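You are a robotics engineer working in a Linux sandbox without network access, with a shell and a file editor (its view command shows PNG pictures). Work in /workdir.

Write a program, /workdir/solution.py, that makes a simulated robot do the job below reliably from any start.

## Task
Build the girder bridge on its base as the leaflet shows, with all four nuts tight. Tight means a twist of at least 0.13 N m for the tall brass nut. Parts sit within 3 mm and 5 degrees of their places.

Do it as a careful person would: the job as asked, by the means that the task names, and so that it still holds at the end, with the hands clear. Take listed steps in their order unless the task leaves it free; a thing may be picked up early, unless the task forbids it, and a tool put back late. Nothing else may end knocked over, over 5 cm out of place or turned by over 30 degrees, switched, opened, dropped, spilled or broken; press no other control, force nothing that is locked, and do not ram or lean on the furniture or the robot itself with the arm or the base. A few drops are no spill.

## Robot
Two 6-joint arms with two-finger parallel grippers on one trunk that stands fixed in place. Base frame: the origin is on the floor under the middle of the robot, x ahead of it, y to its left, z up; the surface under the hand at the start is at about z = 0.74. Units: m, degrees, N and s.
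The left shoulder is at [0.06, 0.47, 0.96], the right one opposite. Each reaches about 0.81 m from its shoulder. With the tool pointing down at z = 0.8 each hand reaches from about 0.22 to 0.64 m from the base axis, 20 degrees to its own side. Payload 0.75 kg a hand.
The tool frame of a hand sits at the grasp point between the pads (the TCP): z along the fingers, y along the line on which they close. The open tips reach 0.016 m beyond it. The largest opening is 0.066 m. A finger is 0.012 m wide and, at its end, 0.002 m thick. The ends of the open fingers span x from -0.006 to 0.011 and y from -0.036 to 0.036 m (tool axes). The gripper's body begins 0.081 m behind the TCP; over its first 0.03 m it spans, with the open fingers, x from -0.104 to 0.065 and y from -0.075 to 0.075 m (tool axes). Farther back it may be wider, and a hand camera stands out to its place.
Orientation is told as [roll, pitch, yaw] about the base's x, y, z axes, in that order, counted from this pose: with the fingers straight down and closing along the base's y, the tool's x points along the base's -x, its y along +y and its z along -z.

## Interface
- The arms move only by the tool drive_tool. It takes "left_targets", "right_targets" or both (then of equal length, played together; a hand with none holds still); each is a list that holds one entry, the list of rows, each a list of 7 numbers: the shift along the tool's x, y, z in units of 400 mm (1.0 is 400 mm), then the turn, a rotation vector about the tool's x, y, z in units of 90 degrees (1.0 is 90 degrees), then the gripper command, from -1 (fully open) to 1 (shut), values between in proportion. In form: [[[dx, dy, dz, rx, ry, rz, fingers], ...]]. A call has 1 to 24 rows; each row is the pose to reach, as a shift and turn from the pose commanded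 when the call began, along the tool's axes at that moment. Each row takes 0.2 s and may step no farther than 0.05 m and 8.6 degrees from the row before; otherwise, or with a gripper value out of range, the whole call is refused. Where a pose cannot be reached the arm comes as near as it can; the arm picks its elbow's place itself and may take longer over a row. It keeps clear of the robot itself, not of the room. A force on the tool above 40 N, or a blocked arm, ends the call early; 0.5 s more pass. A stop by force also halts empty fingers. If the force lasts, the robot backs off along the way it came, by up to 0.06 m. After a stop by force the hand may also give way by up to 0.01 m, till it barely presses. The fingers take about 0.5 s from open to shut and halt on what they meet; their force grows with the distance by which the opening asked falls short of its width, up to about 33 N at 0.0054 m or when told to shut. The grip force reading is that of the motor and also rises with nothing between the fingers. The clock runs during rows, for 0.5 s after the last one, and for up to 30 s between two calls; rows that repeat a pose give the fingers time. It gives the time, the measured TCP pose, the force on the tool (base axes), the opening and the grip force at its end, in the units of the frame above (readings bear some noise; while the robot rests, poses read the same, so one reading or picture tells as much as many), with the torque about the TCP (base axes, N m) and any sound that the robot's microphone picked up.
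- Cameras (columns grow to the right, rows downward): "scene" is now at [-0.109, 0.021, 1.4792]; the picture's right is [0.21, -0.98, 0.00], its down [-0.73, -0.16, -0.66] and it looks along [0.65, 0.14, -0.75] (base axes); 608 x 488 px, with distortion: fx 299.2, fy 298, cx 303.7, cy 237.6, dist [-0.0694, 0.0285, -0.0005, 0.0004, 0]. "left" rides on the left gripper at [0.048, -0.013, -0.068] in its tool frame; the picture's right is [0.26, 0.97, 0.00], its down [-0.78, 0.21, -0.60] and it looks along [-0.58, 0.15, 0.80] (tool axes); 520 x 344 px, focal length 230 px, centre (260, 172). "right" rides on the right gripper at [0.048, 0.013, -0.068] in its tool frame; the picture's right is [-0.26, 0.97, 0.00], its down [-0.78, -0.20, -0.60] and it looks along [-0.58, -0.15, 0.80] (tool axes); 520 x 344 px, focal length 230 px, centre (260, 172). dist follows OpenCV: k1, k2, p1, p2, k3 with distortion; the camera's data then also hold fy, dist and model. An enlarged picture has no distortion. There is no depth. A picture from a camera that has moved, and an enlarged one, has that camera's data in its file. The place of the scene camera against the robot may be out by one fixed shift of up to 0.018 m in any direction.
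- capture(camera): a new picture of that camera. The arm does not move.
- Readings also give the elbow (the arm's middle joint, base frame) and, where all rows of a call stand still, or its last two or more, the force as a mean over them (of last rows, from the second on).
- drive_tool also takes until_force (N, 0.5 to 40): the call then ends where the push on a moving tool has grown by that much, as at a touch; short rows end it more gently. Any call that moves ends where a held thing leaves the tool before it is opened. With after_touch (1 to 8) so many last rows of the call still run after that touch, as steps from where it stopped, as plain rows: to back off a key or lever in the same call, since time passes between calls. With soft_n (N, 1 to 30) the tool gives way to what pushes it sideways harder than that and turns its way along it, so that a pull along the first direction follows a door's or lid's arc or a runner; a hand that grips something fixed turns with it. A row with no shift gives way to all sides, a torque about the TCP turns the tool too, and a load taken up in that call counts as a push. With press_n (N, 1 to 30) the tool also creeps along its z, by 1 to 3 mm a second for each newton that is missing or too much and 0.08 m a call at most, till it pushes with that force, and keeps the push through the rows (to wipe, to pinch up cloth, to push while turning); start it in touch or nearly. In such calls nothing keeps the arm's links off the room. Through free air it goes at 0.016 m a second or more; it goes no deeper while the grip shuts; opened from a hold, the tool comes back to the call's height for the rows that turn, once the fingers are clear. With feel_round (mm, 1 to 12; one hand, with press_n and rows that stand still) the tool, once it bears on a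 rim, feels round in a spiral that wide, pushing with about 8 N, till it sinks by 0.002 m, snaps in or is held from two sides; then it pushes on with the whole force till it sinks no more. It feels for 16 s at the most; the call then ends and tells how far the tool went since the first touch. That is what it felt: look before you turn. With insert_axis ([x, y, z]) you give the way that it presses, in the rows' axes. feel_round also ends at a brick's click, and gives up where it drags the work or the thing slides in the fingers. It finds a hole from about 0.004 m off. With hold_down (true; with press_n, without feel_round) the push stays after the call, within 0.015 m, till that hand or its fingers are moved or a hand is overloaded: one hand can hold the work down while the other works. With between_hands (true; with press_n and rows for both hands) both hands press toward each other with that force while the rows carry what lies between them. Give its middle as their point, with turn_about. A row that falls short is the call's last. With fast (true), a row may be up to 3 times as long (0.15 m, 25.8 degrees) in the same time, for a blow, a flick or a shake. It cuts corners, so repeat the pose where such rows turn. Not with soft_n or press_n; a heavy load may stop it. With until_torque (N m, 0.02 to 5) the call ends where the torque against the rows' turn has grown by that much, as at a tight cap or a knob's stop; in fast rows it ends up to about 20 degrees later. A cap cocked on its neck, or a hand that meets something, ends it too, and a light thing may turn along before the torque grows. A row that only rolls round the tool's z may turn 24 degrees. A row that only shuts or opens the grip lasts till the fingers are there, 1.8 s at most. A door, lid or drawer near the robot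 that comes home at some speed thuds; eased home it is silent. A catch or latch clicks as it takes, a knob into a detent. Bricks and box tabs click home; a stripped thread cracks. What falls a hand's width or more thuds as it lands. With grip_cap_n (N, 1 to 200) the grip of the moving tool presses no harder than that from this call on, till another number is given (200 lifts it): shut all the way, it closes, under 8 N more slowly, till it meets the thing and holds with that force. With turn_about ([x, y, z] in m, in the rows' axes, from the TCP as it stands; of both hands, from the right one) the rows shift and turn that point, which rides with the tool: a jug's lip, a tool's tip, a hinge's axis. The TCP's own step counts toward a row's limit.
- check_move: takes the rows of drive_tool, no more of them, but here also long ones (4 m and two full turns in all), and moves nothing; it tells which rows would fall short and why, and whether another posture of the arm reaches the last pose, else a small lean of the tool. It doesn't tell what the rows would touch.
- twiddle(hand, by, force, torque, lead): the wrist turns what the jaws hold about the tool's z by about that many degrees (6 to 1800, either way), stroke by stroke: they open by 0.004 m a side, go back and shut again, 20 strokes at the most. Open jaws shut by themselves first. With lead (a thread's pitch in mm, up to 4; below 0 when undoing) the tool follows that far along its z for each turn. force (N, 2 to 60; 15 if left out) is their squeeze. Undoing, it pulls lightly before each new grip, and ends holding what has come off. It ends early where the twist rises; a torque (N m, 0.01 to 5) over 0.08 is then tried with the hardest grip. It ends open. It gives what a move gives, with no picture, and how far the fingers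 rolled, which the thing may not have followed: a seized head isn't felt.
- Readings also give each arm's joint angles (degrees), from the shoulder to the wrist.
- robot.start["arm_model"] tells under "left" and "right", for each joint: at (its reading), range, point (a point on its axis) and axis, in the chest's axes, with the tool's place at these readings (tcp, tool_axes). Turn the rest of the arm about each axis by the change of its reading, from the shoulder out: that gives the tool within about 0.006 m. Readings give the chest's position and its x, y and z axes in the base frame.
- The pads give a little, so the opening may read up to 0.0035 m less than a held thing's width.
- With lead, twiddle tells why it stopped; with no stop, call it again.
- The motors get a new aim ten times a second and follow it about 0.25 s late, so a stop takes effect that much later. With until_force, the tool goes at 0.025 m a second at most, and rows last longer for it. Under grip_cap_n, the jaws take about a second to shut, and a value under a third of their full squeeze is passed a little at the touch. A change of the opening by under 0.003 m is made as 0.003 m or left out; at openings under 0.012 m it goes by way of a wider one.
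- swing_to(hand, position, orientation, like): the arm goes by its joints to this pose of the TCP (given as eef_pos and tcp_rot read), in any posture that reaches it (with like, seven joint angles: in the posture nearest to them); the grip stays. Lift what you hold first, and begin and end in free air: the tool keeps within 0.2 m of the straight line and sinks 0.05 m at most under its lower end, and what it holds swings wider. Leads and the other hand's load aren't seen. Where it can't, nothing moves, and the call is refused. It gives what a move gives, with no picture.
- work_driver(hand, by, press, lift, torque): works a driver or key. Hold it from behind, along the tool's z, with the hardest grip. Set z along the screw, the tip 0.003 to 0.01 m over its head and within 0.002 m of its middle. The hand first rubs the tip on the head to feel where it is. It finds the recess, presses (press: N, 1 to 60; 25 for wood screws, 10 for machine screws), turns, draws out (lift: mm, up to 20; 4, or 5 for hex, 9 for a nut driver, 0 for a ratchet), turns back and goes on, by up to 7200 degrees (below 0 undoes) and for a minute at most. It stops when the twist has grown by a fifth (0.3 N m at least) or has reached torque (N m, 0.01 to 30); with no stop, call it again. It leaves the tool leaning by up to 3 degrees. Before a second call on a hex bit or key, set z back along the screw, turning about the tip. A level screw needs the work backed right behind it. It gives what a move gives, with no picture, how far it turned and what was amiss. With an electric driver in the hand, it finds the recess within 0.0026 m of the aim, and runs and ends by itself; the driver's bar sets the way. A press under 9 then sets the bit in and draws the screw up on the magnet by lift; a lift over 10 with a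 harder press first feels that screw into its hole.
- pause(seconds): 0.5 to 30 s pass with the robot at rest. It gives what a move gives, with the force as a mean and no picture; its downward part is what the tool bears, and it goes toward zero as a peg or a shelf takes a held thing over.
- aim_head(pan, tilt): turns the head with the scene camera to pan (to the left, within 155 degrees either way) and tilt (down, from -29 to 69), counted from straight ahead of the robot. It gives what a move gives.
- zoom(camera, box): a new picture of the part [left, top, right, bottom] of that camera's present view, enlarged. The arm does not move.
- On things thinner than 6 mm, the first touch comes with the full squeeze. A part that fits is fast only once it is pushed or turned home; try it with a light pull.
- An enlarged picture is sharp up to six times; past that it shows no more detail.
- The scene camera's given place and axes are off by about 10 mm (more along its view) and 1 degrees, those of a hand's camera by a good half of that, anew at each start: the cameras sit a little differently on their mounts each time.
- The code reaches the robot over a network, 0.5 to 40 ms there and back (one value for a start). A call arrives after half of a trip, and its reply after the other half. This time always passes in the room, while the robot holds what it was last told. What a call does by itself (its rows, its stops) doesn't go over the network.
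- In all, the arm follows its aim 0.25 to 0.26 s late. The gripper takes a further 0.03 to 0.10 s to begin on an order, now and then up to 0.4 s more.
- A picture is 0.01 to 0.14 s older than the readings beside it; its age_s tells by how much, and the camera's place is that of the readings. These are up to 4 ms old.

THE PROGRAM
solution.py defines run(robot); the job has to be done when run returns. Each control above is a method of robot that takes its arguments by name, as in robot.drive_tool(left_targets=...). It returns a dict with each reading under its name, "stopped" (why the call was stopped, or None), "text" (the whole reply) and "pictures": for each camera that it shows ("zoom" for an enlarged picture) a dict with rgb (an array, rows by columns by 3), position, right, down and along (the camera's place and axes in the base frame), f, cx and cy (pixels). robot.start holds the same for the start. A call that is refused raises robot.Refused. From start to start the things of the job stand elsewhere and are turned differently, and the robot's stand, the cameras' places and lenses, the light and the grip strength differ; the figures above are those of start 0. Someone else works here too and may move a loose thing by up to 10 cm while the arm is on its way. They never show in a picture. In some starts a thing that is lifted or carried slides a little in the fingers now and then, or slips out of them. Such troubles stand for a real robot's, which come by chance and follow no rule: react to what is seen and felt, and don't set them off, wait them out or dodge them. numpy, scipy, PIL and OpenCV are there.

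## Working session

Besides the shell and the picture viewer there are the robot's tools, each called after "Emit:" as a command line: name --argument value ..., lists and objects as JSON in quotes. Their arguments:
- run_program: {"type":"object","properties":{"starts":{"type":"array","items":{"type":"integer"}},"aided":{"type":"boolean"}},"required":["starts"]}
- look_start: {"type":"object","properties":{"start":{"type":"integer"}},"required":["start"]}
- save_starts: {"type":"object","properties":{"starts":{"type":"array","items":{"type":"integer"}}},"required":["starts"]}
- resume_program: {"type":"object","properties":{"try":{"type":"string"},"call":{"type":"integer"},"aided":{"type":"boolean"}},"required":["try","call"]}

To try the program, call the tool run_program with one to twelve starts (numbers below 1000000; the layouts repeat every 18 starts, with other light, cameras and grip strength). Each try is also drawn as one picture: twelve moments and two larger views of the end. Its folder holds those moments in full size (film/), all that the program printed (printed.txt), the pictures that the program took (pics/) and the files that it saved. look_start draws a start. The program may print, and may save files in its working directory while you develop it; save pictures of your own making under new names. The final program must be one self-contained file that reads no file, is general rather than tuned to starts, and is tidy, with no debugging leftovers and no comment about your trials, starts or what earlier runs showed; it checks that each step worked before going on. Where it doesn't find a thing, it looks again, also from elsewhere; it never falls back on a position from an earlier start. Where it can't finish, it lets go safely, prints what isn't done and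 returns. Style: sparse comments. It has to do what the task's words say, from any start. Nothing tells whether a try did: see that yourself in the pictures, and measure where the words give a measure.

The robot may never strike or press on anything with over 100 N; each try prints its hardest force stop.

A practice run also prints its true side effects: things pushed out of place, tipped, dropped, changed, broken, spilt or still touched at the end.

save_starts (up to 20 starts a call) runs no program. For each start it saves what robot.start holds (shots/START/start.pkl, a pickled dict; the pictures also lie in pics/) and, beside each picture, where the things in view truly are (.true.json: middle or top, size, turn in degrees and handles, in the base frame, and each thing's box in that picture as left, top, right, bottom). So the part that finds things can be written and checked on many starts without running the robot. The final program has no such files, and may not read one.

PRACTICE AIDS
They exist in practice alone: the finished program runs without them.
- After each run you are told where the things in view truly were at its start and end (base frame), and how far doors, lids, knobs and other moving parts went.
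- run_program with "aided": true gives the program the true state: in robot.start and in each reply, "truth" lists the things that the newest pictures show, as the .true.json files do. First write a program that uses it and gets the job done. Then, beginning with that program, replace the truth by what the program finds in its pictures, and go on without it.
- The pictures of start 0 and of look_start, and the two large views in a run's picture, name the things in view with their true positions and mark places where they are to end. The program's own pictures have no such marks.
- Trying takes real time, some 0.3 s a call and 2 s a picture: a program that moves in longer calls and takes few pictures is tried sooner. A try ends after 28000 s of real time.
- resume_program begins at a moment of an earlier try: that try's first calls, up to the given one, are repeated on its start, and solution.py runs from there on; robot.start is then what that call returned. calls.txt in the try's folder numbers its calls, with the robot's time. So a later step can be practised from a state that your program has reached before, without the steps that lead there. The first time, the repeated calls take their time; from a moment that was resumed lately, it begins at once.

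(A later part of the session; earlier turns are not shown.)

```bash
cd /workdir && cat src/c_parts.py src/a_kin.py; cat off.py
```

```text
# ---------------------------------------------------------------- the kit and the gripper (mm; origin at the bottom middle, x along the length)

ROD_X, ROD_Y, PIN_X, PITCH, TOP = 101.6, 38.1, 33.87, 12.7, 15.6
BOTH = (-1, 1)
RODS = [(a * ROD_X, b * ROD_Y) for a in BOTH for b in BOTH]
PAD = np.array([2.5, 0, 16]) * MM
# sections of a finger: z, its span in x, and its span in y beyond half the opening
FINGER = np.array([(16, -3.5, 8.5, 0, 2), (-52, -26, 31, 7.3, 26), (-81, -18, 23, 6.5, 28)])


def hand_shape(opening):
    half = opening / 2 / MM
    fingers = [np.vstack([box((x0, x1), (s * (half + y0), s * (half + y1)), (z,)) for z, x0, x1, y0, y1 in FINGER]) for s in BOTH]
    body = [box(54, 156, (-104, -81)), box((-115, 30), 70, (-160, -100)), lathe([(90, -240), (90, -150)], n=8)]
    return Shape([(V, 'grey') for V in fingers + body], step=200)


FOREARM_SHAPE = Shape([(box((-30, 330), 80, (-35, 35)), 'grey')], step=400)


def finger_skin():
    points = []
    for z in (16, 13, 9, 4, -2, -9, -17, -26, -35, -44, -52, -62, -72):
        x0, x1, y0, y1 = (np.interp(-z, -FINGER[:, 0], column) for column in FINGER.T[1:])
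        points += [(x, y, z, 0.02 * (16 - z)) for x in np.linspace(x0, x1, int((x1 - x0) / 7) + 2) for y in (y0, y1)]
        points += [(x, y, z, 0.02 * (16 - z)) for x in (x0, x1) for y in np.linspace(y0, y1, int((y1 - y0) / 8) + 2)[1:-1]]
    return np.array(points) * MM


SKIN = finger_skin()
# balls (x, y, z, radius) that fill the rail and its corners, the camera, the motor, the depth camera and the wrist
BODY = np.array([(x, y, -92, 12) for x in (-15, 0, 15) for y in range(-66, 67, 12)] + [(22 * a, 70 * b, -86, 6) for a in BOTH for b in BOTH]
                + [(54, y, -76, 14) for y in (-13, 0, 13)] + [(x, y, -122, 24) for x in (-30, 0) for y in (-15, 15)]
                + [(x, 0, z, 28) for x in (-65, -90) for z in (-122, -138)] + [(0, 0, z, 40) for z in (-160, -185, -210)]) * MM
HAND_CORNERS = np.array([(0, s * 58, -92, 26) for s in BOTH] + [(54, 0, -76, 20), (-90, 0, -128, 32), (0, 0, -195, 40)]) * MM
HAND_BALLS = np.vstack([SKIN, SKIN * [1, -1, 1, 1], BODY])
TIPS = HAND_BALLS[:, 2] > -0.02
SLIDES = np.outer(np.repeat([1, -1, 0], [len(SKIN), len(SKIN), len(BODY)]), [0, 1, 0, 0])


def gripper(opening):
    """The gripper as balls (x, y, z, radius) in the tool frame, for each opening."""
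    return HAND_BALLS + np.asarray(opening)[..., None, None] / 2 * SLIDES


def slab(length, width, low, high, x=0.0, y=0.0):
    return x, y, (low + high) / 2, length / 2, width / 2, (high - low) / 2, 0


def post(diameter, low, high, x=0.0, y=0.0):
    return x, y, (low + high) / 2, 0, 0, (high - low) / 2, diameter / 2


def pin(foot, top, at=(0, 0), cone=3.5):
    return lathe([(6, foot), (6, top - cone), (3, top)], at, 12), 'grey'


def walls(length, width, low, high, colour):
    return [(box(length, (s * width / 2, s * (width / 2 - 1.5)), (low, high)), colour) for s in BOTH]


def hexagon(colour):
    return Shape([(lathe([(13, 0), (13, 10)], n=6), colour)], [(0, 0, 0, 0, 10, 6.5)], 0.8)


def grips(width, heights, along=(0,), across=(0,), yaws=(0,), past=0, leans=np.arange(-45, 46, 7.5), fetch=0.0, side=0):
    """Rows of: opening, the fingertips' place, the yaw of the closing line from the part's y, the lean about it, how unfit to seat the part,
    and by how much the part is taken to be rolled over. Leaning fingers reach `past` the middle of a round thing, lest they squeeze it out.
    """
    return [(width, *((x, y, z + 6 * abs(np.sin(lean * DEG))) - past * np.sin(lean * DEG) * spin(2, yaw * DEG)[:, 0]), yaw, lean, fetch, side)
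            for z, x, y, yaw, lean in product(heights, along, across, yaws, leans)]


def fetching(width, heights, leans=(-55, -45, -30, -15, 0, 15, 30, 45, 55), fetch=1.0, **where):
    """Grips that bring a part near, or set it upright, but are not fit to seat it."""
    return grips(width, heights, leans=leans, fetch=fetch, **where)


def salvaging(side, width, heights, leans=(-58, -48, -35, -18, 0, 18, 35, 48, 58), **where):
    """Grips that only take up a part which lies awkwardly."""
    return grips(width, heights, leans=leans, fetch=3.0, side=side, yaws=(0, 180) if side % 180 else (0,), **where)


class Kind:
    """A sort of part: its looks, the room it takes, its symmetry, its grips, its seats (x, y, z, yaw) on the base's top, and how it can fall."""

    def __init__(self, name, shape, blocks, symmetry=2, holds=(), seats=(), holes=(), tips=101, falls=()):
        self.name, self.shape, self.seated_shape, self.colour = name, shape, shape, shape.solids[0][1]
        self.blocks = np.float32(blocks) * np.float32(MM)
        self.turns = flat(0, 0, 0, np.arange(symmetry) * 2 * np.pi / symmetry)
        self.round = symmetry > 6
        self.seats = [flat(x * MM, y * MM, (TOP + z) * MM, yaw * DEG) for x, y, z, yaw in seats]
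        self.holes, self.tips = np.array(holes) * MM, (TOP + tips) * MM
        self.ends = [np.eye(4)] + [pose(spin(0, np.pi), 2 * shape.middle * (0, 0, 1))] * (symmetry > 2)
        self.rests = [np.eye(4)]
        for R in (spin(axis, angle * DEG) for axis, angle in falls):
            self.rests.append(pose(R, -np.r_[(R @ shape.middle)[:2], (shape.at @ R[2]).min()]))
        edge = pose(p=shape.low * (1, 0, 0))
        self.tipped = [edge @ pose(spin(1, -70 * DEG)) @ inv(edge)] if symmetry == 2 and shape.high[2] < 0.03 else []  # from here it falls upright
        width, x, y, z, yaw, self.leans, fetch, side = np.array(holds, float).reshape(-1, 8).T
        R = spin(2, yaw * DEG) @ spin(1, self.leans * DEG) @ DOWN
        self.grips = pose(spin(0, -side * DEG)) @ pose(R, np.c_[x, y, z] * MM - R @ PAD)
        self.widths, self.firm, self.usual, self.styles = width * MM, fetch == 0, fetch < 3, self.leans + 100 * yaw + 1e5 * fetch + 1e6 * side
        tilt = np.arccos(np.clip(-self.grips[:, 2, 2], -1, 1))
        self.effort = np.square(tilt / (28 * DEG)) + np.square(x / 18) + 4 * fetch + 0.03 * np.where(self.usual, self.firm * (z - z[self.usual].min(initial=99)), z)
        body = place(BODY, self.grips)
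        self.effort[(self.distance(body[..., :3]) - body[..., 3]).min(1) < 4 * MM] = np.inf

    def distance(self, P):
        d = np.maximum(np.abs(P[..., None, :] - self.blocks[:, :3]) - self.blocks[:, 3:6], 0)
        return np.hypot(np.maximum(np.hypot(d[..., 0], d[..., 1]) - self.blocks[:, 6], 0), d[..., 2]).min(-1)


BASE = Kind(
    'base',
    Shape([(box(270, 116, (TOP - 12, TOP)), 'wood'), (box(124, 112, (TOP, TOP + 0.2)), 'teal')]
          + [pin(TOP, TOP + 102, at, 4.5) for at in RODS], step=2.5),
    [slab(270, 116, 0, TOP)] + [post(6, TOP, TOP + 102, *at) for at in RODS])
PIER = Kind(
    'pier', Shape([(lathe([(21, 0), (22, 0.5), (22, 35.5), (21, 36)], n=36), 'cream')], [(0, 0, 0, 0, 36, 6.7)], 1.5),
    [post(22, 0, 36)], 36, grips(22, (19, 25), past=2) + fetching(22, (25,), (-62, -55, 55, 62), past=2) + fetching(22, (12,), (-90, 90), past=4)
    + salvaging(90, 36, (-4,), (0,), across=(-18,)),
    [(x, y, 0, 0) for x, y in RODS], [(0, 0, 0)], falls=[(1, 90), (0, 90)])
GIRDER = Kind(
    'girder',
    Shape([(box(101.6, 31.75, (10.5, 12)), 'green'), *walls(101.6, 31.75, 0, 11.8, 'green'), pin(12, 21)],
          [(0, PITCH * (i + 0.5), s * PITCH / 2, 10.5, 12, 4) for i in range(-4, 4) for s in BOTH]
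          + [(0, s * ROD_Y, 0, 10.5, 12, 6.5) for s in BOTH]),
    [slab(101.6, 31.75, 0, 12), post(6, 12, 22)], 2,
    grips(31.75, (3,), range(-36, 37, 12)) + fetching(6, (13.6,), yaws=range(0, 180, 30), past=1)
    + salvaging(90, 12, (7,), along=(-20, 20), across=(-6,)) + salvaging(151, 33.6, (-12,), across=(-2.9,))
    + salvaging(180, 31.75, (-11, -6), along=(-24, 0, 24)),
    [(s * ROD_X, 0, 25.5, 90) for s in BOTH], [(s * ROD_Y, 0, 10.5) for s in BOTH], falls=[(0, 90), (0, 151), (1, 170)])
DECK = Kind(
    'deck',
    Shape([(box(241.3, 50.8, (0, 1.5)), 'blue'), *walls(241.3, 50.8, 0.2, 12, 'blue')],
          [(0, PITCH * i, PITCH * j, 0, 1.5, 4) for i in range(-9, 10) for j in (-1.5, -0.5, 0.5, 1.5) if abs(i) != 8 or abs(j) > 1]
          + [(0, s * ROD_X, 0, 0, 1.5, 6.5) for s in BOTH], 3),
    [slab(241.3, 50.8, 0, 1.5)] + [slab(241.3, 1.5, 0, 12, y=s * 24.65) for s in BOTH], 2,
    grips(50.8, (2.5,), range(-30, 31, 15)) + salvaging(0, 50.8, (2.5,), along=(-55, 55)) + salvaging(180, 50.8, (-9,), (0,))
    + salvaging(180, 50.8, (-9,), (35, 55), along=(75,)),
    [(0, 0, 37.5, 0)], [(s * ROD_X, 0, 0) for s in BOTH], 46.5, falls=[(0, 180)])
TRUSS = Kind(
    'truss',
    Shape([(lathe([(14, 0), (14, 52)], (s * ROD_X, 0)), 'red') for s in BOTH]
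          + [(box(191, 12, (42, 52)), 'red'), (box(191, 16, (0, 1.5)), 'red'), (box(191, 2, (0.2, 12)), 'red')]
          + [pin(52, 61, (s * PIN_X, 0)) for s in BOTH], [(i, s * ROD_X, 0, 0, 52, 6.8) for i, s in enumerate(BOTH)], 2.5),
    [slab(217.2, 14, 0, 52)] + [post(6, 52, 62, s * PIN_X) for s in BOTH], 2,
    grips(12, (43,), range(-30, 31, 15)) + fetching(6, (53,), (-66, -60, 60, 66), along=(-PIN_X, PIN_X), yaws=(90,), past=2.7)
    + salvaging(0, 12, (43,), along=(-55, 55)) + salvaging(180, 16, (-7,))
    + salvaging(90, 52, (-3, 2), along=(-80, -55, -35, -15, 0, 15, 35, 55, 80), across=(-26,)),
    [(0, s * ROD_Y, 37.5, 0) for s in BOTH], [(s * ROD_X, 0, 0) for s in BOTH], falls=[(0, 90)])
TIE = Kind(
    'tie',
    Shape([(box(95.25, 19.05, (0, 1.5)), 'yellow'), *walls(44, 19.05, 0.2, 12, 'yellow')],
          [(0, PITCH * i, 0, 0, 1.5, 4) for i in range(-2, 3)] + [(0, s * ROD_Y, 0, 0, 1.5, 6.5) for s in BOTH], 1.5),
    [slab(95.25, 19.05, 0, 1.5), slab(44, 19.05, 0, 12)], 2,
    grips(19.05, (3,), (-12, 0, 12)) + fetching(44, (3.5,), across=(-8.8, 8.8), yaws=(90,))
    + salvaging(90, 12, (1,), across=(-6,)) + salvaging(180, 19.05, (-9,), along=(-12, 0, 12)),
    [(x, 0, 89.5, 90) for x in (-ROD_X, -PIN_X, PIN_X, ROD_X)], [(s * ROD_Y, 0, 0) for s in BOTH], falls=[(0, 90), (0, 180)])
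NUT = Kind(
    'nut', hexagon('brass'), [post(15, 0, 10)], 6,
    fetching(13, (2.5,), past=1) + fetching(15, (2.5,), (-55, -45, 45, 55), 2, yaws=(90,))
    + fetching(14.5, (2.5,), (-55, -45, -37, 37, 45, 55), 1.5, yaws=(-15, 15))
    + fetching(15, (-1,), (-90, 90), yaws=(90,), past=3) + salvaging(90, 10, (-3,), (0,), across=(-5,))
    + grips(13, (2.5, 5.5), (-PAD[0] / MM,), leans=(0,)) + grips(13, (4.5,), leans=(0,)),
    [(x, y, 91, 0) for x, y in RODS], [(0, 0, 0)], falls=[(0, 90)])
NUT.seated_shape = hexagon('gold')  # its sides mirror the yellow tie
# two shallow grips that clear the tie: with the nut on the wrist's axis, and in the middle of the pads, where they bear more torque
TURNING, TIGHTENING, THREAD = len(NUT.grips) - 2, len(NUT.grips) - 1, 1.25 * MM
NUT.effort[TURNING:] = np.inf
KIT = (PIER, GIRDER, DECK, TRUSS, TIE, NUT)


"""Builds the girder bridge: finds the parts, calibrates both arms on the base, seats each part by sight, runs the nuts down."""
from collections import namedtuple
from itertools import product

import cv2
import numpy as np
from scipy import ndimage
from scipy.linalg import block_diag
from scipy.optimize import least_squares
from scipy.spatial import ConvexHull
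from scipy.spatial.transform import Rotation as Rot

MM, DEG = 0.001, np.pi / 180
TABLE = 0.74


class Trouble(Exception):
    """A step did not work out."""


# ---------------------------------------------------------------- poses and arm kinematics

DOWN = np.diag([-1.0, 1.0, -1.0])
FLANGE = np.array([[0.0, 0, 1], [0, 1, 0], [-1, 0, 0]])
UPPER_ARM, KINK, FOREARM, HAND = np.hypot(0.06, 0.3), np.arctan2(0.06, 0.3), 0.3, 0.1998


def spin(axis, angle):
    c, s = np.cos(angle), np.sin(angle)
    i, j = (axis + 1) % 3, (axis + 2) % 3
    R = np.zeros(np.shape(angle) + (3, 3))
    R[..., axis, axis] = 1
    R[..., i, i] = R[..., j, j] = c
    R[..., j, i], R[..., i, j] = s, -s
    return R


def pose(R=np.eye(3), p=(0, 0, 0)):
    R, p = np.asarray(R, float), np.asarray(p, float)
    T = np.zeros(np.broadcast_shapes(R.shape[:-2], p.shape[:-1]) + (4, 4))
    T[..., :3, :3], T[..., :3, 3], T[..., 3, 3] = R, p, 1
    return T


def flat(x, y, z, yaw=0.0):
    return pose(spin(2, yaw), np.stack(np.broadcast_arrays(x, y, z), -1))


def up(height):
    return flat(0, 0, height)


def heading(T):
    return np.arctan2(T[..., 1, 0], T[..., 0, 0])


def inv(T):
    Rt = np.swapaxes(T[..., :3, :3], -1, -2)
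    return pose(Rt, -(Rt @ T[..., :3, 3:])[..., 0])


def apply(T, P):
    if np.ndim(P) == 1:
        return T[..., :3, :3] @ P + T[..., :3, 3]
    return P @ np.swapaxes(T[..., :3, :3], -1, -2) + T[..., None, :3, 3]


def place(balls, T):
    """Balls (x, y, z, radius) carried to each of these poses."""
    P = apply(T, balls[..., :3])
    return np.concatenate([P, np.broadcast_to(balls[..., 3:], P.shape[:-1] + (1,))], -1)


def offset(T):
    """A pose as six numbers: shift and rotation vector."""
    return np.concatenate([T[..., :3, 3], Rot.from_matrix(T[..., :3, :3]).as_rotvec()], -1)


def nudge(d):
    return pose(Rot.from_rotvec(d[..., 3:]).as_matrix(), d[..., :3])


def sigma(shift, turn):
    """Six standard deviations, from mm and degrees."""
    return np.r_[np.broadcast_to(shift, 3) * MM, np.broadcast_to(turn, 3) * DEG]


def shoulder(side):
    return np.array([0.06, 0.47 * side, 0.96])


def elbow(q, side):
    R = spin(2, -side * q[..., 0]) @ spin(1, q[..., 1])
    return pose(R @ spin(1, q[..., 2] - np.pi / 2), shoulder(side) + R @ [0.06, 0, 0.3])


def forward(q, side):
    E = elbow(q, side)
    R = E[..., :3, :3] @ spin(0, -side * q[..., 3]) @ spin(1, q[..., 4]) @ spin(0, -side * q[..., 5]) @ FLANGE
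    return pose(R, E[..., :3, 3] + FOREARM * E[..., :3, 0] + HAND * R[..., 2])


def inverse(T, side):
    """Joint angles with the elbow up and the wrist bent down; NaN out of reach."""
    w = T[..., :3, 3] - HAND * T[..., :3, 2] - shoulder(side)
    r = np.hypot(w[..., 0], w[..., 1])
    d = np.hypot(r, w[..., 2])
    with np.errstate(invalid='ignore'):
        lift = np.arccos((UPPER_ARM ** 2 + d * d - FOREARM ** 2) / (2 * UPPER_ARM * d))
        bend = np.arccos((UPPER_ARM ** 2 + FOREARM ** 2 - d * d) / (2 * UPPER_ARM * FOREARM))
    azimuth = np.arctan2(w[..., 1], w[..., 0])
    q2 = np.pi / 2 - np.arctan2(w[..., 2], r) - lift - KINK
    q3 = np.pi + KINK - bend
    M = np.swapaxes(spin(2, azimuth) @ spin(1, q2 + q3 - np.pi / 2), -1, -2) @ T[..., :3, :3] @ FLANGE.T
    q4 = np.arctan2(M[..., 1, 0], -M[..., 2, 0])
    q5 = np.arccos(np.clip(M[..., 0, 0], -1, 1))
    q6 = np.arctan2(M[..., 0, 1], M[..., 0, 2])
    return np.stack([-side * azimuth, q2, q3, -side * q4, q5, -side * q6], -1)


from dev import *
S['draw']=0
bridge.log=lambda *a: print(*map(fmt,a))
class R:
    Refused=KeyError
def ck(run,call):
    r=Proxy.__new__(Proxy); r.__dict__.update(r=None,Refused=KeyError); return load(r,run,call)
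```

```bash
cd /workdir && cat src/g_hands.py
```

```text
# ---------------------------------------------------------------- taking a part, and putting it where it goes

PADS = pose(p=PAD)
HAND_SIGMA = sigma(1.3, 0.25)
# where to look for a part in the fingers: its pivot (degrees) and its slide along the tool's x and z (mm)
SLIPS = [(0, 0, 0)] + [(pivot, x, z) for pivot in (0, -12, 12, -25, 25, -40, 40) for x, z in ((0, 0), (0, 5), (-4, 0), (4, 0)) if pivot == 0 or x == 0]
SWIVELS = pose(Rot.from_rotvec(np.array(list(product(range(-54, 55, 6), range(-78, 79, 6), range(-54, 55, 6)))) * DEG).as_matrix())


def holes_miss(kind, at, goal):
    """How far a part's holes are, sideways, from where the goal has them; how far above; and the part's tilt."""
    d = apply(inv(goal) @ at, kind.holes) - kind.holes
    return np.linalg.norm(d[:, :2], axis=1).max(), d[:, 2].max(), np.arccos(min(goal[:3, 2] @ at[:3, 2], 1))


def squared(grip):
    """A held part's pose, turned about its own axis till its y lies along the closing line."""
    return grip @ flat(0, 0, 0, np.arctan2(-grip[1, 0], grip[1, 1]))


def surroundings(kind, at, margin):
    return apply(at, box(*zip(kind.shape.low - margin, kind.shape.high + margin)))


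class Hands:
    def __init__(self, room, scene):
        self.room, self.scene = room, scene

    def built(self, but=None):
        """The base and its seated parts, as bodies to fit."""
        bodies = {part: (part.kind.shape, ['base', part.seat]) for part in self.room.seated() if part is not but}
        return {self.room.base: (BASE.shape, ['base']), **bodies}

    def locate(self, arm, part, search=(10, 7, 5, 3, 2, 1)):
        """Measures a loose part from the hand; if it is perched on something, from the head too."""
        kind, middle = part.kind, pose(p=part.middle())
        points, posture = surroundings(kind, part.at, (search[0] + 3) * MM), inv(middle) @ part.at
        pic = arm.look(points)
        views = [(pic, [pic.cam])] + ([(self.scene.look(points), [self.scene.cam])] if part.perched else [])
        twist = 0.01 if kind.round and part.at[2, 2] > 0.9 else 10
        spread = sigma(5, (6, 6, twist)) if part.perched else sigma((10, 10, 1.2), (0.2, 0.2, twist))
        fits = [fit(views, {part: (kind.shape, ['part', posture])}, arm.screens() + self.room.screens([part]),
                    {'part': middle @ flat(0, 0, 0, turn * DEG)}, {'part': spread}, search) for turn in ((0, -20, 20) if kind is NUT and search[0] > 5 else (0,))]
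        poses, _, seen, _ = max(fits, key=lambda f: f.merit)
        log('locate', kind.name, seen[part], offset(inv(middle) @ poses['part']))  #DEV
        if seen[part] < 0.6:
            self.room.forget(part)
            raise Trouble(f'the {kind.name} is not where it was')
        part.at = (poses['part'] if part.perched else flat(*poses['part'][:3, 3], heading(poses['part']))) @ posture

    def find_ends(self, arm, part):
        """Makes sure of a long part's place along its own length, in which its edges and rows of holes look alike everywhere."""
        kind, count = part.kind, int(min(1.3 * part.kind.shape.radius, 0.1) / MM / PITCH) + 1
        views, screens = self.views(arm, kind, part.at, surroundings(kind, part.at, 0.03)), arm.screens() + self.room.screens([part])
        fits = [fit(views, {part: (kind.shape, [part.at, 'slide'])}, screens, {'slide': pose(p=(k * PITCH * MM, 0, 0)), 'hand': np.eye(4)},
                    {'slide': sigma((5, 2, 2), 0.5), 'hand': HAND_SIGMA}, (6, 4, 3, 2)) for k in range(-count, count + 1)]
        poses, _, seen, merit = max(fits, key=lambda f: f.merit)
        log(' ends', fits[count].merit, fits[count].share[part], merit, seen[part], poses['slide'][0, 3] * 1e3)  #DEV
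        if abs(poses['slide'][0, 3]) > 6 * MM and seen[part] > 0.7 and merit > 1.06 * fits[count].merit + 10:
            part.at = part.at @ pose(p=poses['slide'][:3, 3] * (1, 0, 0))

    def grasp(self, move):
        """Shuts the fingers on the part; False if it stands so differently that the grip has to be chosen anew."""
        arm, part, kind = move.arm, move.part, move.part.kind
        grip, width = kind.grips[move.grip], kind.widths[move.grip]
        part.at = planned = move.pick.at
        if part.seat is not None:
            part.seat = inv(self.room.base.at) @ planned
        skin = apply(planned, kind.shape.skin)
        top = skin[np.linalg.norm((skin - apply(planned @ grip, PAD))[:, :2], axis=1) < 0.05, 2].max()
        rise = top + 8 * MM - place(gripper(move.pick.opening), planned @ grip)[:, 2].min()
        slope = way_out(planned @ grip)
        aslant = rise * np.linalg.norm(slope[:2]) > 2 * MM
        above = pose(p=(rise + 8 * MM) * slope) if aslant else up(rise)
        arm.travel(arm.joints(up(0.012) @ above @ part.at @ grip), move.pick.opening)
        arm.bias = LAG
        for attempt in range(7):
            arm.stroke(above @ part.at @ grip)
            if part.seat is None:
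                self.locate(arm, part, (10, 7, 5, 3, 2, 1) if attempt == 0 else (5, 3, 2, 1))
                if attempt == 0 and kind.shape.radius > 0.04:
                    self.find_ends(arm, part)
            elif attempt % 3 == 0:
                self.sight(arm, kind, part.at)
            change = offset(inv(planned) @ part.at)
            if np.linalg.norm(change[:3]) > 0.012 or np.linalg.norm(change[3:]) > 8 * DEG:
                return False
            miss = offset(inv(above @ part.at @ grip @ PADS) @ arm.tool() @ PADS)
            aside = np.linalg.norm((apply(arm.tool(), PAD) - apply(above @ part.at @ grip, PAD))[:2])
            log(' align', aside * 1e3, miss, arm.q[2] / DEG)  #DEV
            if aside < (1.2 + 0.25 * attempt) * MM and np.linalg.norm(miss[3:]) < 2 * DEG:
                break
            arm.learn(attempt)
        else:
            raise Trouble(f'the {arm.name} hand does not settle over the {kind.name}')
        if aslant:
            arm.slant(part.at @ grip, slope, 4 * MM)
        arm.sink((part.at @ grip)[2, 3], 4 * MM, 3 * MM)
        miss = offset(inv(part.at @ grip @ PADS) @ arm.tool() @ PADS)
        log(' down', aslant, miss, (arm.tool() - part.at @ grip)[:3, 3] * 1e3)  #DEV
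        if arm.tool()[2, 3] - (part.at @ grip)[2, 3] > 3.5 * MM:
            raise Trouble(f'the fingers do not get down round the {kind.name}')
        found = arm.set_fingers(0)
        log(' width', found * 1e3, width * 1e3, arm.reply[arm.name + '_grasp_force'])  #DEV
        if not -4.5 * MM < found - width < 3 * MM:
            arm.set_fingers(move.pick.opening)
            if kind is NUT and part.seat is not None and found < 7 * MM:
                part.seat = None
                self.room.forget(part)
            raise Trouble(f'the fingers shut on {found * 1000:.0f} mm, which is no {kind.name}')
        slide = inv(grip @ PADS) @ inv(part.at) @ arm.tool() @ PADS
        arm.grip = inv(grip @ PADS @ pose(spin(1, offset(slide)[4]), slide[:3, 3] * (1, 0, 1)) @ inv(PADS))
        if kind is NUT and arm.grip[1, 1] > 0.9:  # the pads turn its flats their way
            arm.grip = squared(arm.grip)
        return True

    def lift(self, arm, part):
        arm.held, arm.span = part, arm.width()
        part.seat = part.near = None
        part.hidden = part.perched = part.snug = False
        arm.shift(0.025, 4 * MM)
        self.inspect(arm)

    def views(self, arm, kind, at, more=None):
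        """A part from the head and from the hand, whose pose may be off by a little ('hand')."""
        arm.trim()
        points = surroundings(kind, at, 10 * MM)
        pictures = [self.scene.look(points if more is None else np.vstack([points, more])), arm.look(points)] + ([] if more is None else [arm.look()])
        return [(pic, [arm.tool(), 'hand', arm.mount] if n else [self.scene.cam]) for n, pic in enumerate(pictures)]

    def sight(self, arm, kind, at):
        """Measures where the base stands, and the hand against it; gives the views and the doubt about the hand."""
        room, bodies = self.room, self.built()
        views = self.views(arm, kind, at, surroundings(BASE, room.base.at, 5 * MM))
        best = (-1, None, None)
        for search in ((4, 3, 2, 1, 0.6), (10, 7, 5, 3, 2, 1, 0.6), (25, 18, 12, 8, 6, 4, 3, 2, 1, 0.6)):
            poses, spread, seen, _ = fit(views, bodies, arm.screens() + room.screens(bodies), {'base': room.base.at, 'hand': np.eye(4)},
                                      {'base': sigma((search[0], search[0], 0.01), (0.01, 0.01, search[0] / 3)), 'hand': HAND_SIGMA}, search)
            if seen[None] > best[0] + 0.05:
                best = seen[None], poses, spread['hand']
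            if best[0] > 0.65:
                break
        share, poses, doubt = best
        log(' base', search[0], share, offset(inv(room.base.at) @ poses['base']), 'hand', offset(poses['hand']))  #DEV
        if share < 0.45:
            raise Trouble('the base is not where it was')
        room.set_base(poses['base'])
        arm.trim(poses['hand'])
        return [views[0], (views[1][0], [arm.tool(), 'hand', arm.mount])], doubt + np.diag(sigma(0.2, 0.05) ** 2)

    def swivels(self, arm, views):
        """The turns about the pads with which the held part covers most of its colour."""
        kind, skin = arm.held.kind, arm.held.kind.shape.skin
        P = apply(arm.tool() @ PADS @ SWIVELS @ inv(PADS) @ arm.grip, skin[::len(skin) // 120 + 1])
        cover = sum(sample(cv2.blur(pic.likeness(kind.colour), (9, 9)), pic.project(apply(inv(chain({'hand': np.eye(4)}, links)), P))).mean(1)
                    for pic, links in views)
        return SWIVELS[np.argsort(-cover)[:16]]

    def inspect(self, arm, with_base=False):
        """Measures how the part sits in the fingers."""
        part, kind = arm.held, arm.held.kind
        views, doubt = self.sight(arm, kind, part.at) if with_base else (self.views(arm, kind, part.at), HAND_SIGMA)
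        bodies = {part: (kind.shape, [arm.tool(), 'hand', PADS, 'slip', inv(PADS) @ arm.grip])}
        screens = arm.screens() + self.room.screens([part])

        def attempt(slip, swivel, search):
            return fit(views, bodies, screens, {'slip': slip, 'hand': np.eye(4)}, {'slip': sigma((3, 0.6, 3), swivel), 'hand': doubt}, search)

        fits = []
        for pivot, x, z in SLIPS:
            fits.append(attempt(pose(spin(1, pivot * DEG), (x * MM, 0, z * MM)), (1.5, 8, 2), (5, 3, 2, 1, 0.6) if fits else (3, 2, 1.5, 1, 0.6)))
            if fits[0].share[part] > 0.8 and np.linalg.norm(offset(fits[0].poses['slip']) / sigma(3, 5)) < 1:
                break
        best = max(fits, key=lambda f: f.merit + (f is fits[0]) * (6 + 0.08 * abs(f.merit)))
        if best.share[part] < 0.65 and kind.shape.radius > 0.04:
            swivelled = [attempt(slip, 8, (10, 7, 5, 3, 2, 1, 0.6)) for slip in self.swivels(arm, views)]
            best = max([best] + [f for f in swivelled if f.share[part] > best.share[part] + 0.15], key=lambda f: f.merit)
        poses, share = best.poses, best.share[part]
        log(' inspect', len(fits) - 1, share, best.merit, offset(poses['slip']), 'hand', offset(poses['hand']), arm.width() * 1e3)  #DEV
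        if share < 0.5 and best.merit < 0:
            raise Trouble(f'the {kind.name} is not to be seen in the fingers')
        arm.move_stand(poses['hand'])
        arm.grip = PADS @ poses['slip'] @ inv(PADS) @ arm.grip
        if kind.round:  # a turn about its own axis cannot be seen
            arm.grip = squared(arm.grip)
        part.at = arm.tool() @ arm.grip

    def release(self, arm, opening, rise):
        arm.held = None
        arm.set_fingers(opening)
        arm.shift(rise, 6 * MM)

    def set_down(self, move, blindly=False):
        arm, part, goal = move.arm, move.part, move.put.at
        skin = part.kind.shape.skin
        arm.travel(arm.joints(up(0.022) @ goal @ inv(arm.grip)))
        arm.bias = LAG
        for attempt in range(4):
            arm.stroke(up(0.01) @ goal @ inv(arm.grip))
            if not blindly:
                self.inspect(arm)
            if np.abs(apply(part.at - goal, skin)[:, :2]).max() < 4 * MM and (part.at @ inv(goal))[2, 2] > np.cos(1.5 * DEG):
                break
            arm.learn(attempt)
        pads = apply(inv(arm.grip), PAD)
        touch = arm.tool()[2, 3] - apply(part.at, skin)[:, 2].min() + apply(goal, skin)[:, 2].min()
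        level = arm.tool()[2, 3] - apply(part.at - goal, pads)[2]
        arm.sink(min(touch - 0.5 * MM, level + 2 * MM), 3 * MM)
        left = arm.tool()[2, 3] - touch
        log(' set down', left * 1e3, offset(inv(goal) @ part.at))  #DEV
        if left > 5 * MM and not blindly:
            raise Trouble(f'the {part.kind.name} does not get down to the table')
        rests = flat(*(part.at - goal)[:2, 3], 0) @ goal
        self.release(arm, move.put.opening, 0.03)
        part.at = rests
        self.locate(arm, part)

    def line_up(self, arm, seat, height):
        """Hovers with the held part's holes exactly over their pins; gives the holes' height."""
        kind, base = arm.held.kind, self.room.base
        for attempt in range(12):
            arm.stroke(up(height) @ base.at @ seat @ inv(arm.grip))
            for looked in (False, True):
                if looked:
                    self.inspect(arm, True)
                aside, above, tilt = holes_miss(kind, arm.tool() @ arm.grip, base.at @ seat)
                good = aside < (0.9 + 0.1 * attempt) * MM and tilt < (0.9 + 0.1 * attempt) * DEG and abs(above - height) < 4 * MM
                log(' over', looked, aside * 1e3, (above - height) * 1e3, tilt / DEG, (apply(inv(base.at @ seat) @ arm.tool() @ arm.grip, kind.holes) - kind.holes)[:, :2].ravel() * 1e3, np.round(arm.bias / DEG, 1).tolist(), arm.q[2] / DEG)  #DEV
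                if not good and attempt % 4 < 3:
                    break
            if good:
                return above
            arm.learn(attempt)
        raise Trouble(f'the {arm.name} hand does not settle over the pins')

    def approach(self, move):
        """Brings the held part over its seat; gives the seat, turned as the part is, and how far above it the pins' tips are."""
        arm, base = move.arm, self.room.base
        seat, depth = inv(move.base) @ move.put.at, entry(move.part.kind, move.seat)
        arm.travel(arm.joints(up(depth + HOVER + 0.012) @ base.at @ seat @ inv(arm.grip)))
        arm.drive([arm.aim])
        self.inspect(arm, True)
        arm.bias = LAG
        return seat, depth

    def seat(self, move):
        """Threads the held part on its pins, lowers it and lets go."""
        arm, part, kind = move.arm, move.part, move.part.kind
        seat, depth = self.approach(move)
        for _ in range(5):
            above = self.line_up(arm, seat, depth + HOVER)
            goals = sorted({max(depth - 0.011, move.put.drop), move.put.drop}, reverse=True)
            for goal in goals:
                height = arm.tool()[2, 3] - above + goal
                for radius in (3.5 * MM, 2.5 * MM):
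                    left = arm.sink(height, 7 * MM, 2 * MM if above > depth else 4 * MM)
                    log(' sink', left * 1e3, (arm.tool()[2, 3] - arm.target[2, 3]) * 1e3, arm.reply[arm.name + '_ft_force'])  #DEV
                    if left < 3 * MM:
                        break
                    arm.stir(radius, (len(kind.holes) - 1) * DEG)
                self.inspect(arm, True)
                aside, above, tilt = holes_miss(kind, part.at, self.room.base.at @ seat)
                log(' in', aside * 1e3, (above - depth) * 1e3, above * 1e3, tilt / DEG)  #DEV
                if aside > 5.5 * MM or above > depth - 5 * MM or tilt > 5 * DEG:
                    break
            else:
                self.release(arm, move.put.opening, 0.03)
                part.at = self.room.base.at @ move.seat
                return self.check(arm, part, move.seat)
            arm.shift(arm.tool()[2, 3] - arm.target[2, 3] + depth + HOVER + 0.005 - above, 4 * MM)
        raise Trouble(f'the {kind.name} does not go over its pins')

    def check(self, arm, part, seat):
        """Measures a part that should be in a seat, or a nut on its rod; if it is not, it counts as loose."""
        room, kind = self.room, part.kind
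        second_look, expected = part.near is not None, inv(room.base.at) @ part.at
        part.seat = part.near = None
        views, doubt = self.sight(arm, kind, part.at)
        spread = sigma((1, 1, 1.5), (2, 2, 15)) if kind is NUT else sigma((1.5, 1.5, 5), (3, 3, 0.01 if kind.round else 2))
        fits = [fit(views, {part: (kind.seated_shape, [room.base.at, 'part'])}, arm.screens() + room.screens([part]),
                    {'part': expected @ flat(0, 0, 0, turn * DEG), 'hand': np.eye(4)}, {'part': spread, 'hand': doubt}, (6, 4, 3, 2, 1, 0.6))
                for turn in ((0, -20, 20) if kind is NUT else (0,))]
        poses, _, seen, _ = max(fits, key=lambda f: f.merit)
        log(' check', seen[part], offset(inv(seat) @ poses['part']))  #DEV
        if seen[part] < 0.55:
            room.forget(part)
            raise Trouble(f'the {kind.name} is not to be seen in its place')
        aside, above, tilt = holes_miss(kind, poses['part'], seat)
        part.at = room.base.at @ poses['part']
        limits = (2.5 * MM, 11 * MM, 6 * DEG) if kind is NUT else (4 * MM, 3.2 * MM, 3.5 * DEG)
        part.hidden = part.perched = np.any(np.greater((aside, above, tilt), limits)) or above < -5 * MM
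        if part.perched:
            part.near = None if second_look else seat
            raise Trouble(f'the {kind.name} does not sit right')
        part.seat = flat(*seat[:2, 3], poses['part'][2, 3], heading(poses['part'])) if kind is NUT else seat
        part.at = room.base.at @ part.seat

    def drag(self, move):
        """Slides the base to a new place by a seated part."""
        arm, part = move.arm, move.part
        if self.grasp(move):
            origin = arm.tool()
            self.slide(arm, origin, move.put.at @ inv(move.pick.at) @ origin)
            self.release(arm, move.pick.opening, 0.03)
            self.check(arm, part, part.seat)

    def slide(self, arm, origin, goal):
        """Takes the base along with the tool, which has hold of it at `origin`."""
        arm.haul(goal)
        at = arm.tool() @ inv(origin) @ self.room.base.at
        self.room.set_base(flat(*at[:2, 3], TABLE, heading(at)))

    def push(self, arm, touch, goal):
        """Pushes the base to a new place with the open fingertips; `touch` is the tool's pose on the base."""
        base = self.room.base
        back = flat(*-0.012 * touch[:2, 2] / np.linalg.norm(touch[:2, 2]), 0) @ touch
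        arm.travel(arm.joints(up(0.025) @ base.at @ back), OPEN)
        arm.drive([arm.aim])
        self.sight(arm, BASE, base.at)
        arm.bias = LAG
        for attempt in range(5):
            arm.stroke(up(0.006) @ base.at @ back)
            if np.linalg.norm((arm.tool() - arm.target)[:3, 3]) < 2.5 * MM:
                break
            arm.learn(attempt)
        arm.sink((base.at @ back)[2, 3], 3 * MM)
        self.slide(arm, base.at @ touch, goal @ touch)
        arm.glide(up(0.01) @ base.at @ back)
        arm.shift(0.02, 5 * MM)
        self.sight(arm, BASE, base.at)

    def wound_back(self, arm, at, grip):
        """The one of a nut's six like poses from which the wrist has the longest stroke."""
        q = arm.joints(at @ NUT.turns @ grip)
        return at @ NUT.turns[np.where(np.abs(q[:, 5]) < 154 * DEG, arm.room_to_roll(q), 0).argmax()]

    def start_nut(self, move):
        """Sets the held nut on its rod and gives it its first turn."""
        arm, nut = move.arm, move.part
        move.put.at = self.wound_back(arm, move.put.at, inv(arm.grip))
        seat, depth = self.approach(move)
        for _ in range(5):
            above = self.line_up(arm, seat, depth + HOVER)
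            arm.sink(arm.tool()[2, 3] - above + depth - 6 * MM, 3 * MM)
            self.inspect(arm, True)
            aside, above, tilt = holes_miss(NUT, nut.at, self.room.base.at @ seat)
            log(' in', aside * 1e3, (above - depth) * 1e3, above * 1e3, tilt / DEG)  #DEV
            if aside < 2.2 * MM and above < depth - 1.2 * MM and tilt < 4 * DEG:
                nut.seat, arm.held = seat @ up(above), None
                return self.twist(arm, nut)
            arm.shift(arm.tool()[2, 3] - arm.target[2, 3] + depth + HOVER + 0.005 - above, 4 * MM)
        raise Trouble('the nut does not sit on its rod')

    def turn_nut(self, arm, nut):
        grip = TIGHTENING if nut.snug else TURNING
        hold = Hold(0, self.wound_back(arm, nut.at, NUT.grips[grip]), 0.021, 0)
        if self.grasp(Move(arm, nut, grip, hold, hold)):
            self.twist(arm, nut)

    def twist(self, arm, nut):
        """One stroke of the wrist, till the torque rises over its friction: by a little or, on a snug nut, till it prises the fingers apart."""
        before, width, rises, height, snug = arm.q[5], arm.width(), [0.0], nut.clearance(), nut.snug
        enough, stroke = (0.24, 70 * DEG) if snug else (0.1, np.inf)
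        while arm.room_to_roll(arm.aim) > 2 * DEG and abs(arm.q[5] - before) < stroke:
            torque = arm.roll(min((5 if snug or max(rises[-2:]) > 0.065 else 18) * DEG, arm.room_to_roll(arm.aim)))
            if height > 3 * MM or not arm.idle_torques:
                arm.idle_torques.append(torque)
            rises.append(torque - np.median(arm.idle_torques))
            nut.snug = np.mean(rises[-2:]) > enough or abs(arm.width() - width) > 0.65 * MM
            if nut.snug:
                break
        turned = abs(arm.q[5] - before)
        log(' twist', height * 1e3, turned / DEG, snug, np.median(arm.idle_torques), (arm.width() - width) * 1e3, np.round(np.array(rises[-9:]) * 100).astype(int))  #DEV
        seat = nut.seat @ flat(0, 0, -min(turned / (2 * np.pi) * THREAD, max(height, 0)), -turned)
        arm.relax()
        self.release(arm, 0.019, 0.02)
        nut.at = self.room.base.at @ seat
        self.check(arm, nut, flat(*seat[:2, 3], NUT.seats[0][2, 3]))
        nut.tightenings = min(nut.tightenings + snug, 4)  # a reading that comes again and again needs less margin
        nut.tight = snug and nut.snug and max(rises) > 0.2 - 0.015 * nut.tightenings and nut.clearance() < (1.2 + 0.3 * nut.tightenings) * MM

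    def let_go(self, arm):
        """Frees fingers that are shut on nothing, or on something that stays where it is."""
        if arm.opening == 0 and not arm.held:
            arm.relax()
            self.release(arm, arm.width() + 8 * MM, 0.02)
```

```bash
cd /workdir && cat last.py; python last.py 050 93 95 98 100 103 106; ls runs/050_start106 | head; tail -30 runs/050_start106/calls.txt | cut -c1-200
```

```text
import sys,glob,cv2,numpy as np,os
ims=[]
def yellow(i):
    h=cv2.cvtColor(i,cv2.COLOR_BGR2HSV); return ((h[...,1]>140)&(h[...,2]>60)).sum()
for d in sorted(glob.glob(f'runs/{sys.argv[1]}_start*'),key=lambda d:int(d.split('start')[1])):
    if len(sys.argv)>2 and d.split('start')[1] not in sys.argv[2:]: continue
    fs=sorted(glob.glob(d+'/pics/*_zoom.png'),key=lambda f:-int(os.path.basename(f).split('_')[0]))[:44]
    c=[i for i in map(cv2.imread,fs)]
    c=[i for i,j in zip(c[1:],c) if i.shape[1]>600 and j.shape[1]<600]
    im=cv2.resize(min(c,key=lambda i:(i.max(2)<60).sum()),(608,488))
    cv2.putText(im,d.split('_')[1],(5,25),0,0.8,(0,0,255),2); ims.append(im)
n=min(3,len(ims))
while len(ims)%n: ims.append(0*ims[0])
cv2.imwrite('v/last.png',np.vstack([np.hstack(ims[k:k+n]) for k in range(0,len(ims),n)]))
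calls.txt
film
film.png
pics
printed.txt
solution.py
1474 1632.5 s zoom
1475 1632.5 s zoom
1476 1632.5 s zoom
1477 1632.5 s zoom
1478 1632.5 s zoom
1479 1632.6 s zoom
1480 1632.6 s zoom
1481 1635.9 s zoom
1482 1638.9 s drive_tool
1483 1639.6 s drive_tool
1484 1639.6 s zoom
1485 1642.2 s drive_tool
1486 1642.9 s drive_tool
1487 1642.9 s zoom
1488 1647.7 s drive_tool
1489 1648.5 s drive_tool
1490 1648.5 s zoom
1491 1653.2 s drive_tool
1492 1653.2 s zoom
1493 1653.2 s zoom
1494 1653.2 s zoom
1495 1653.3 s zoom
1496 1653.3 s zoom
1497 1653.3 s zoom
1498 1653.3 s zoom
1499 1653.3 s zoom
1500 1653.4 s zoom
1501 1653.4 s zoom
1502 1653.4 s zoom
1503 1653.4 s zoom
```

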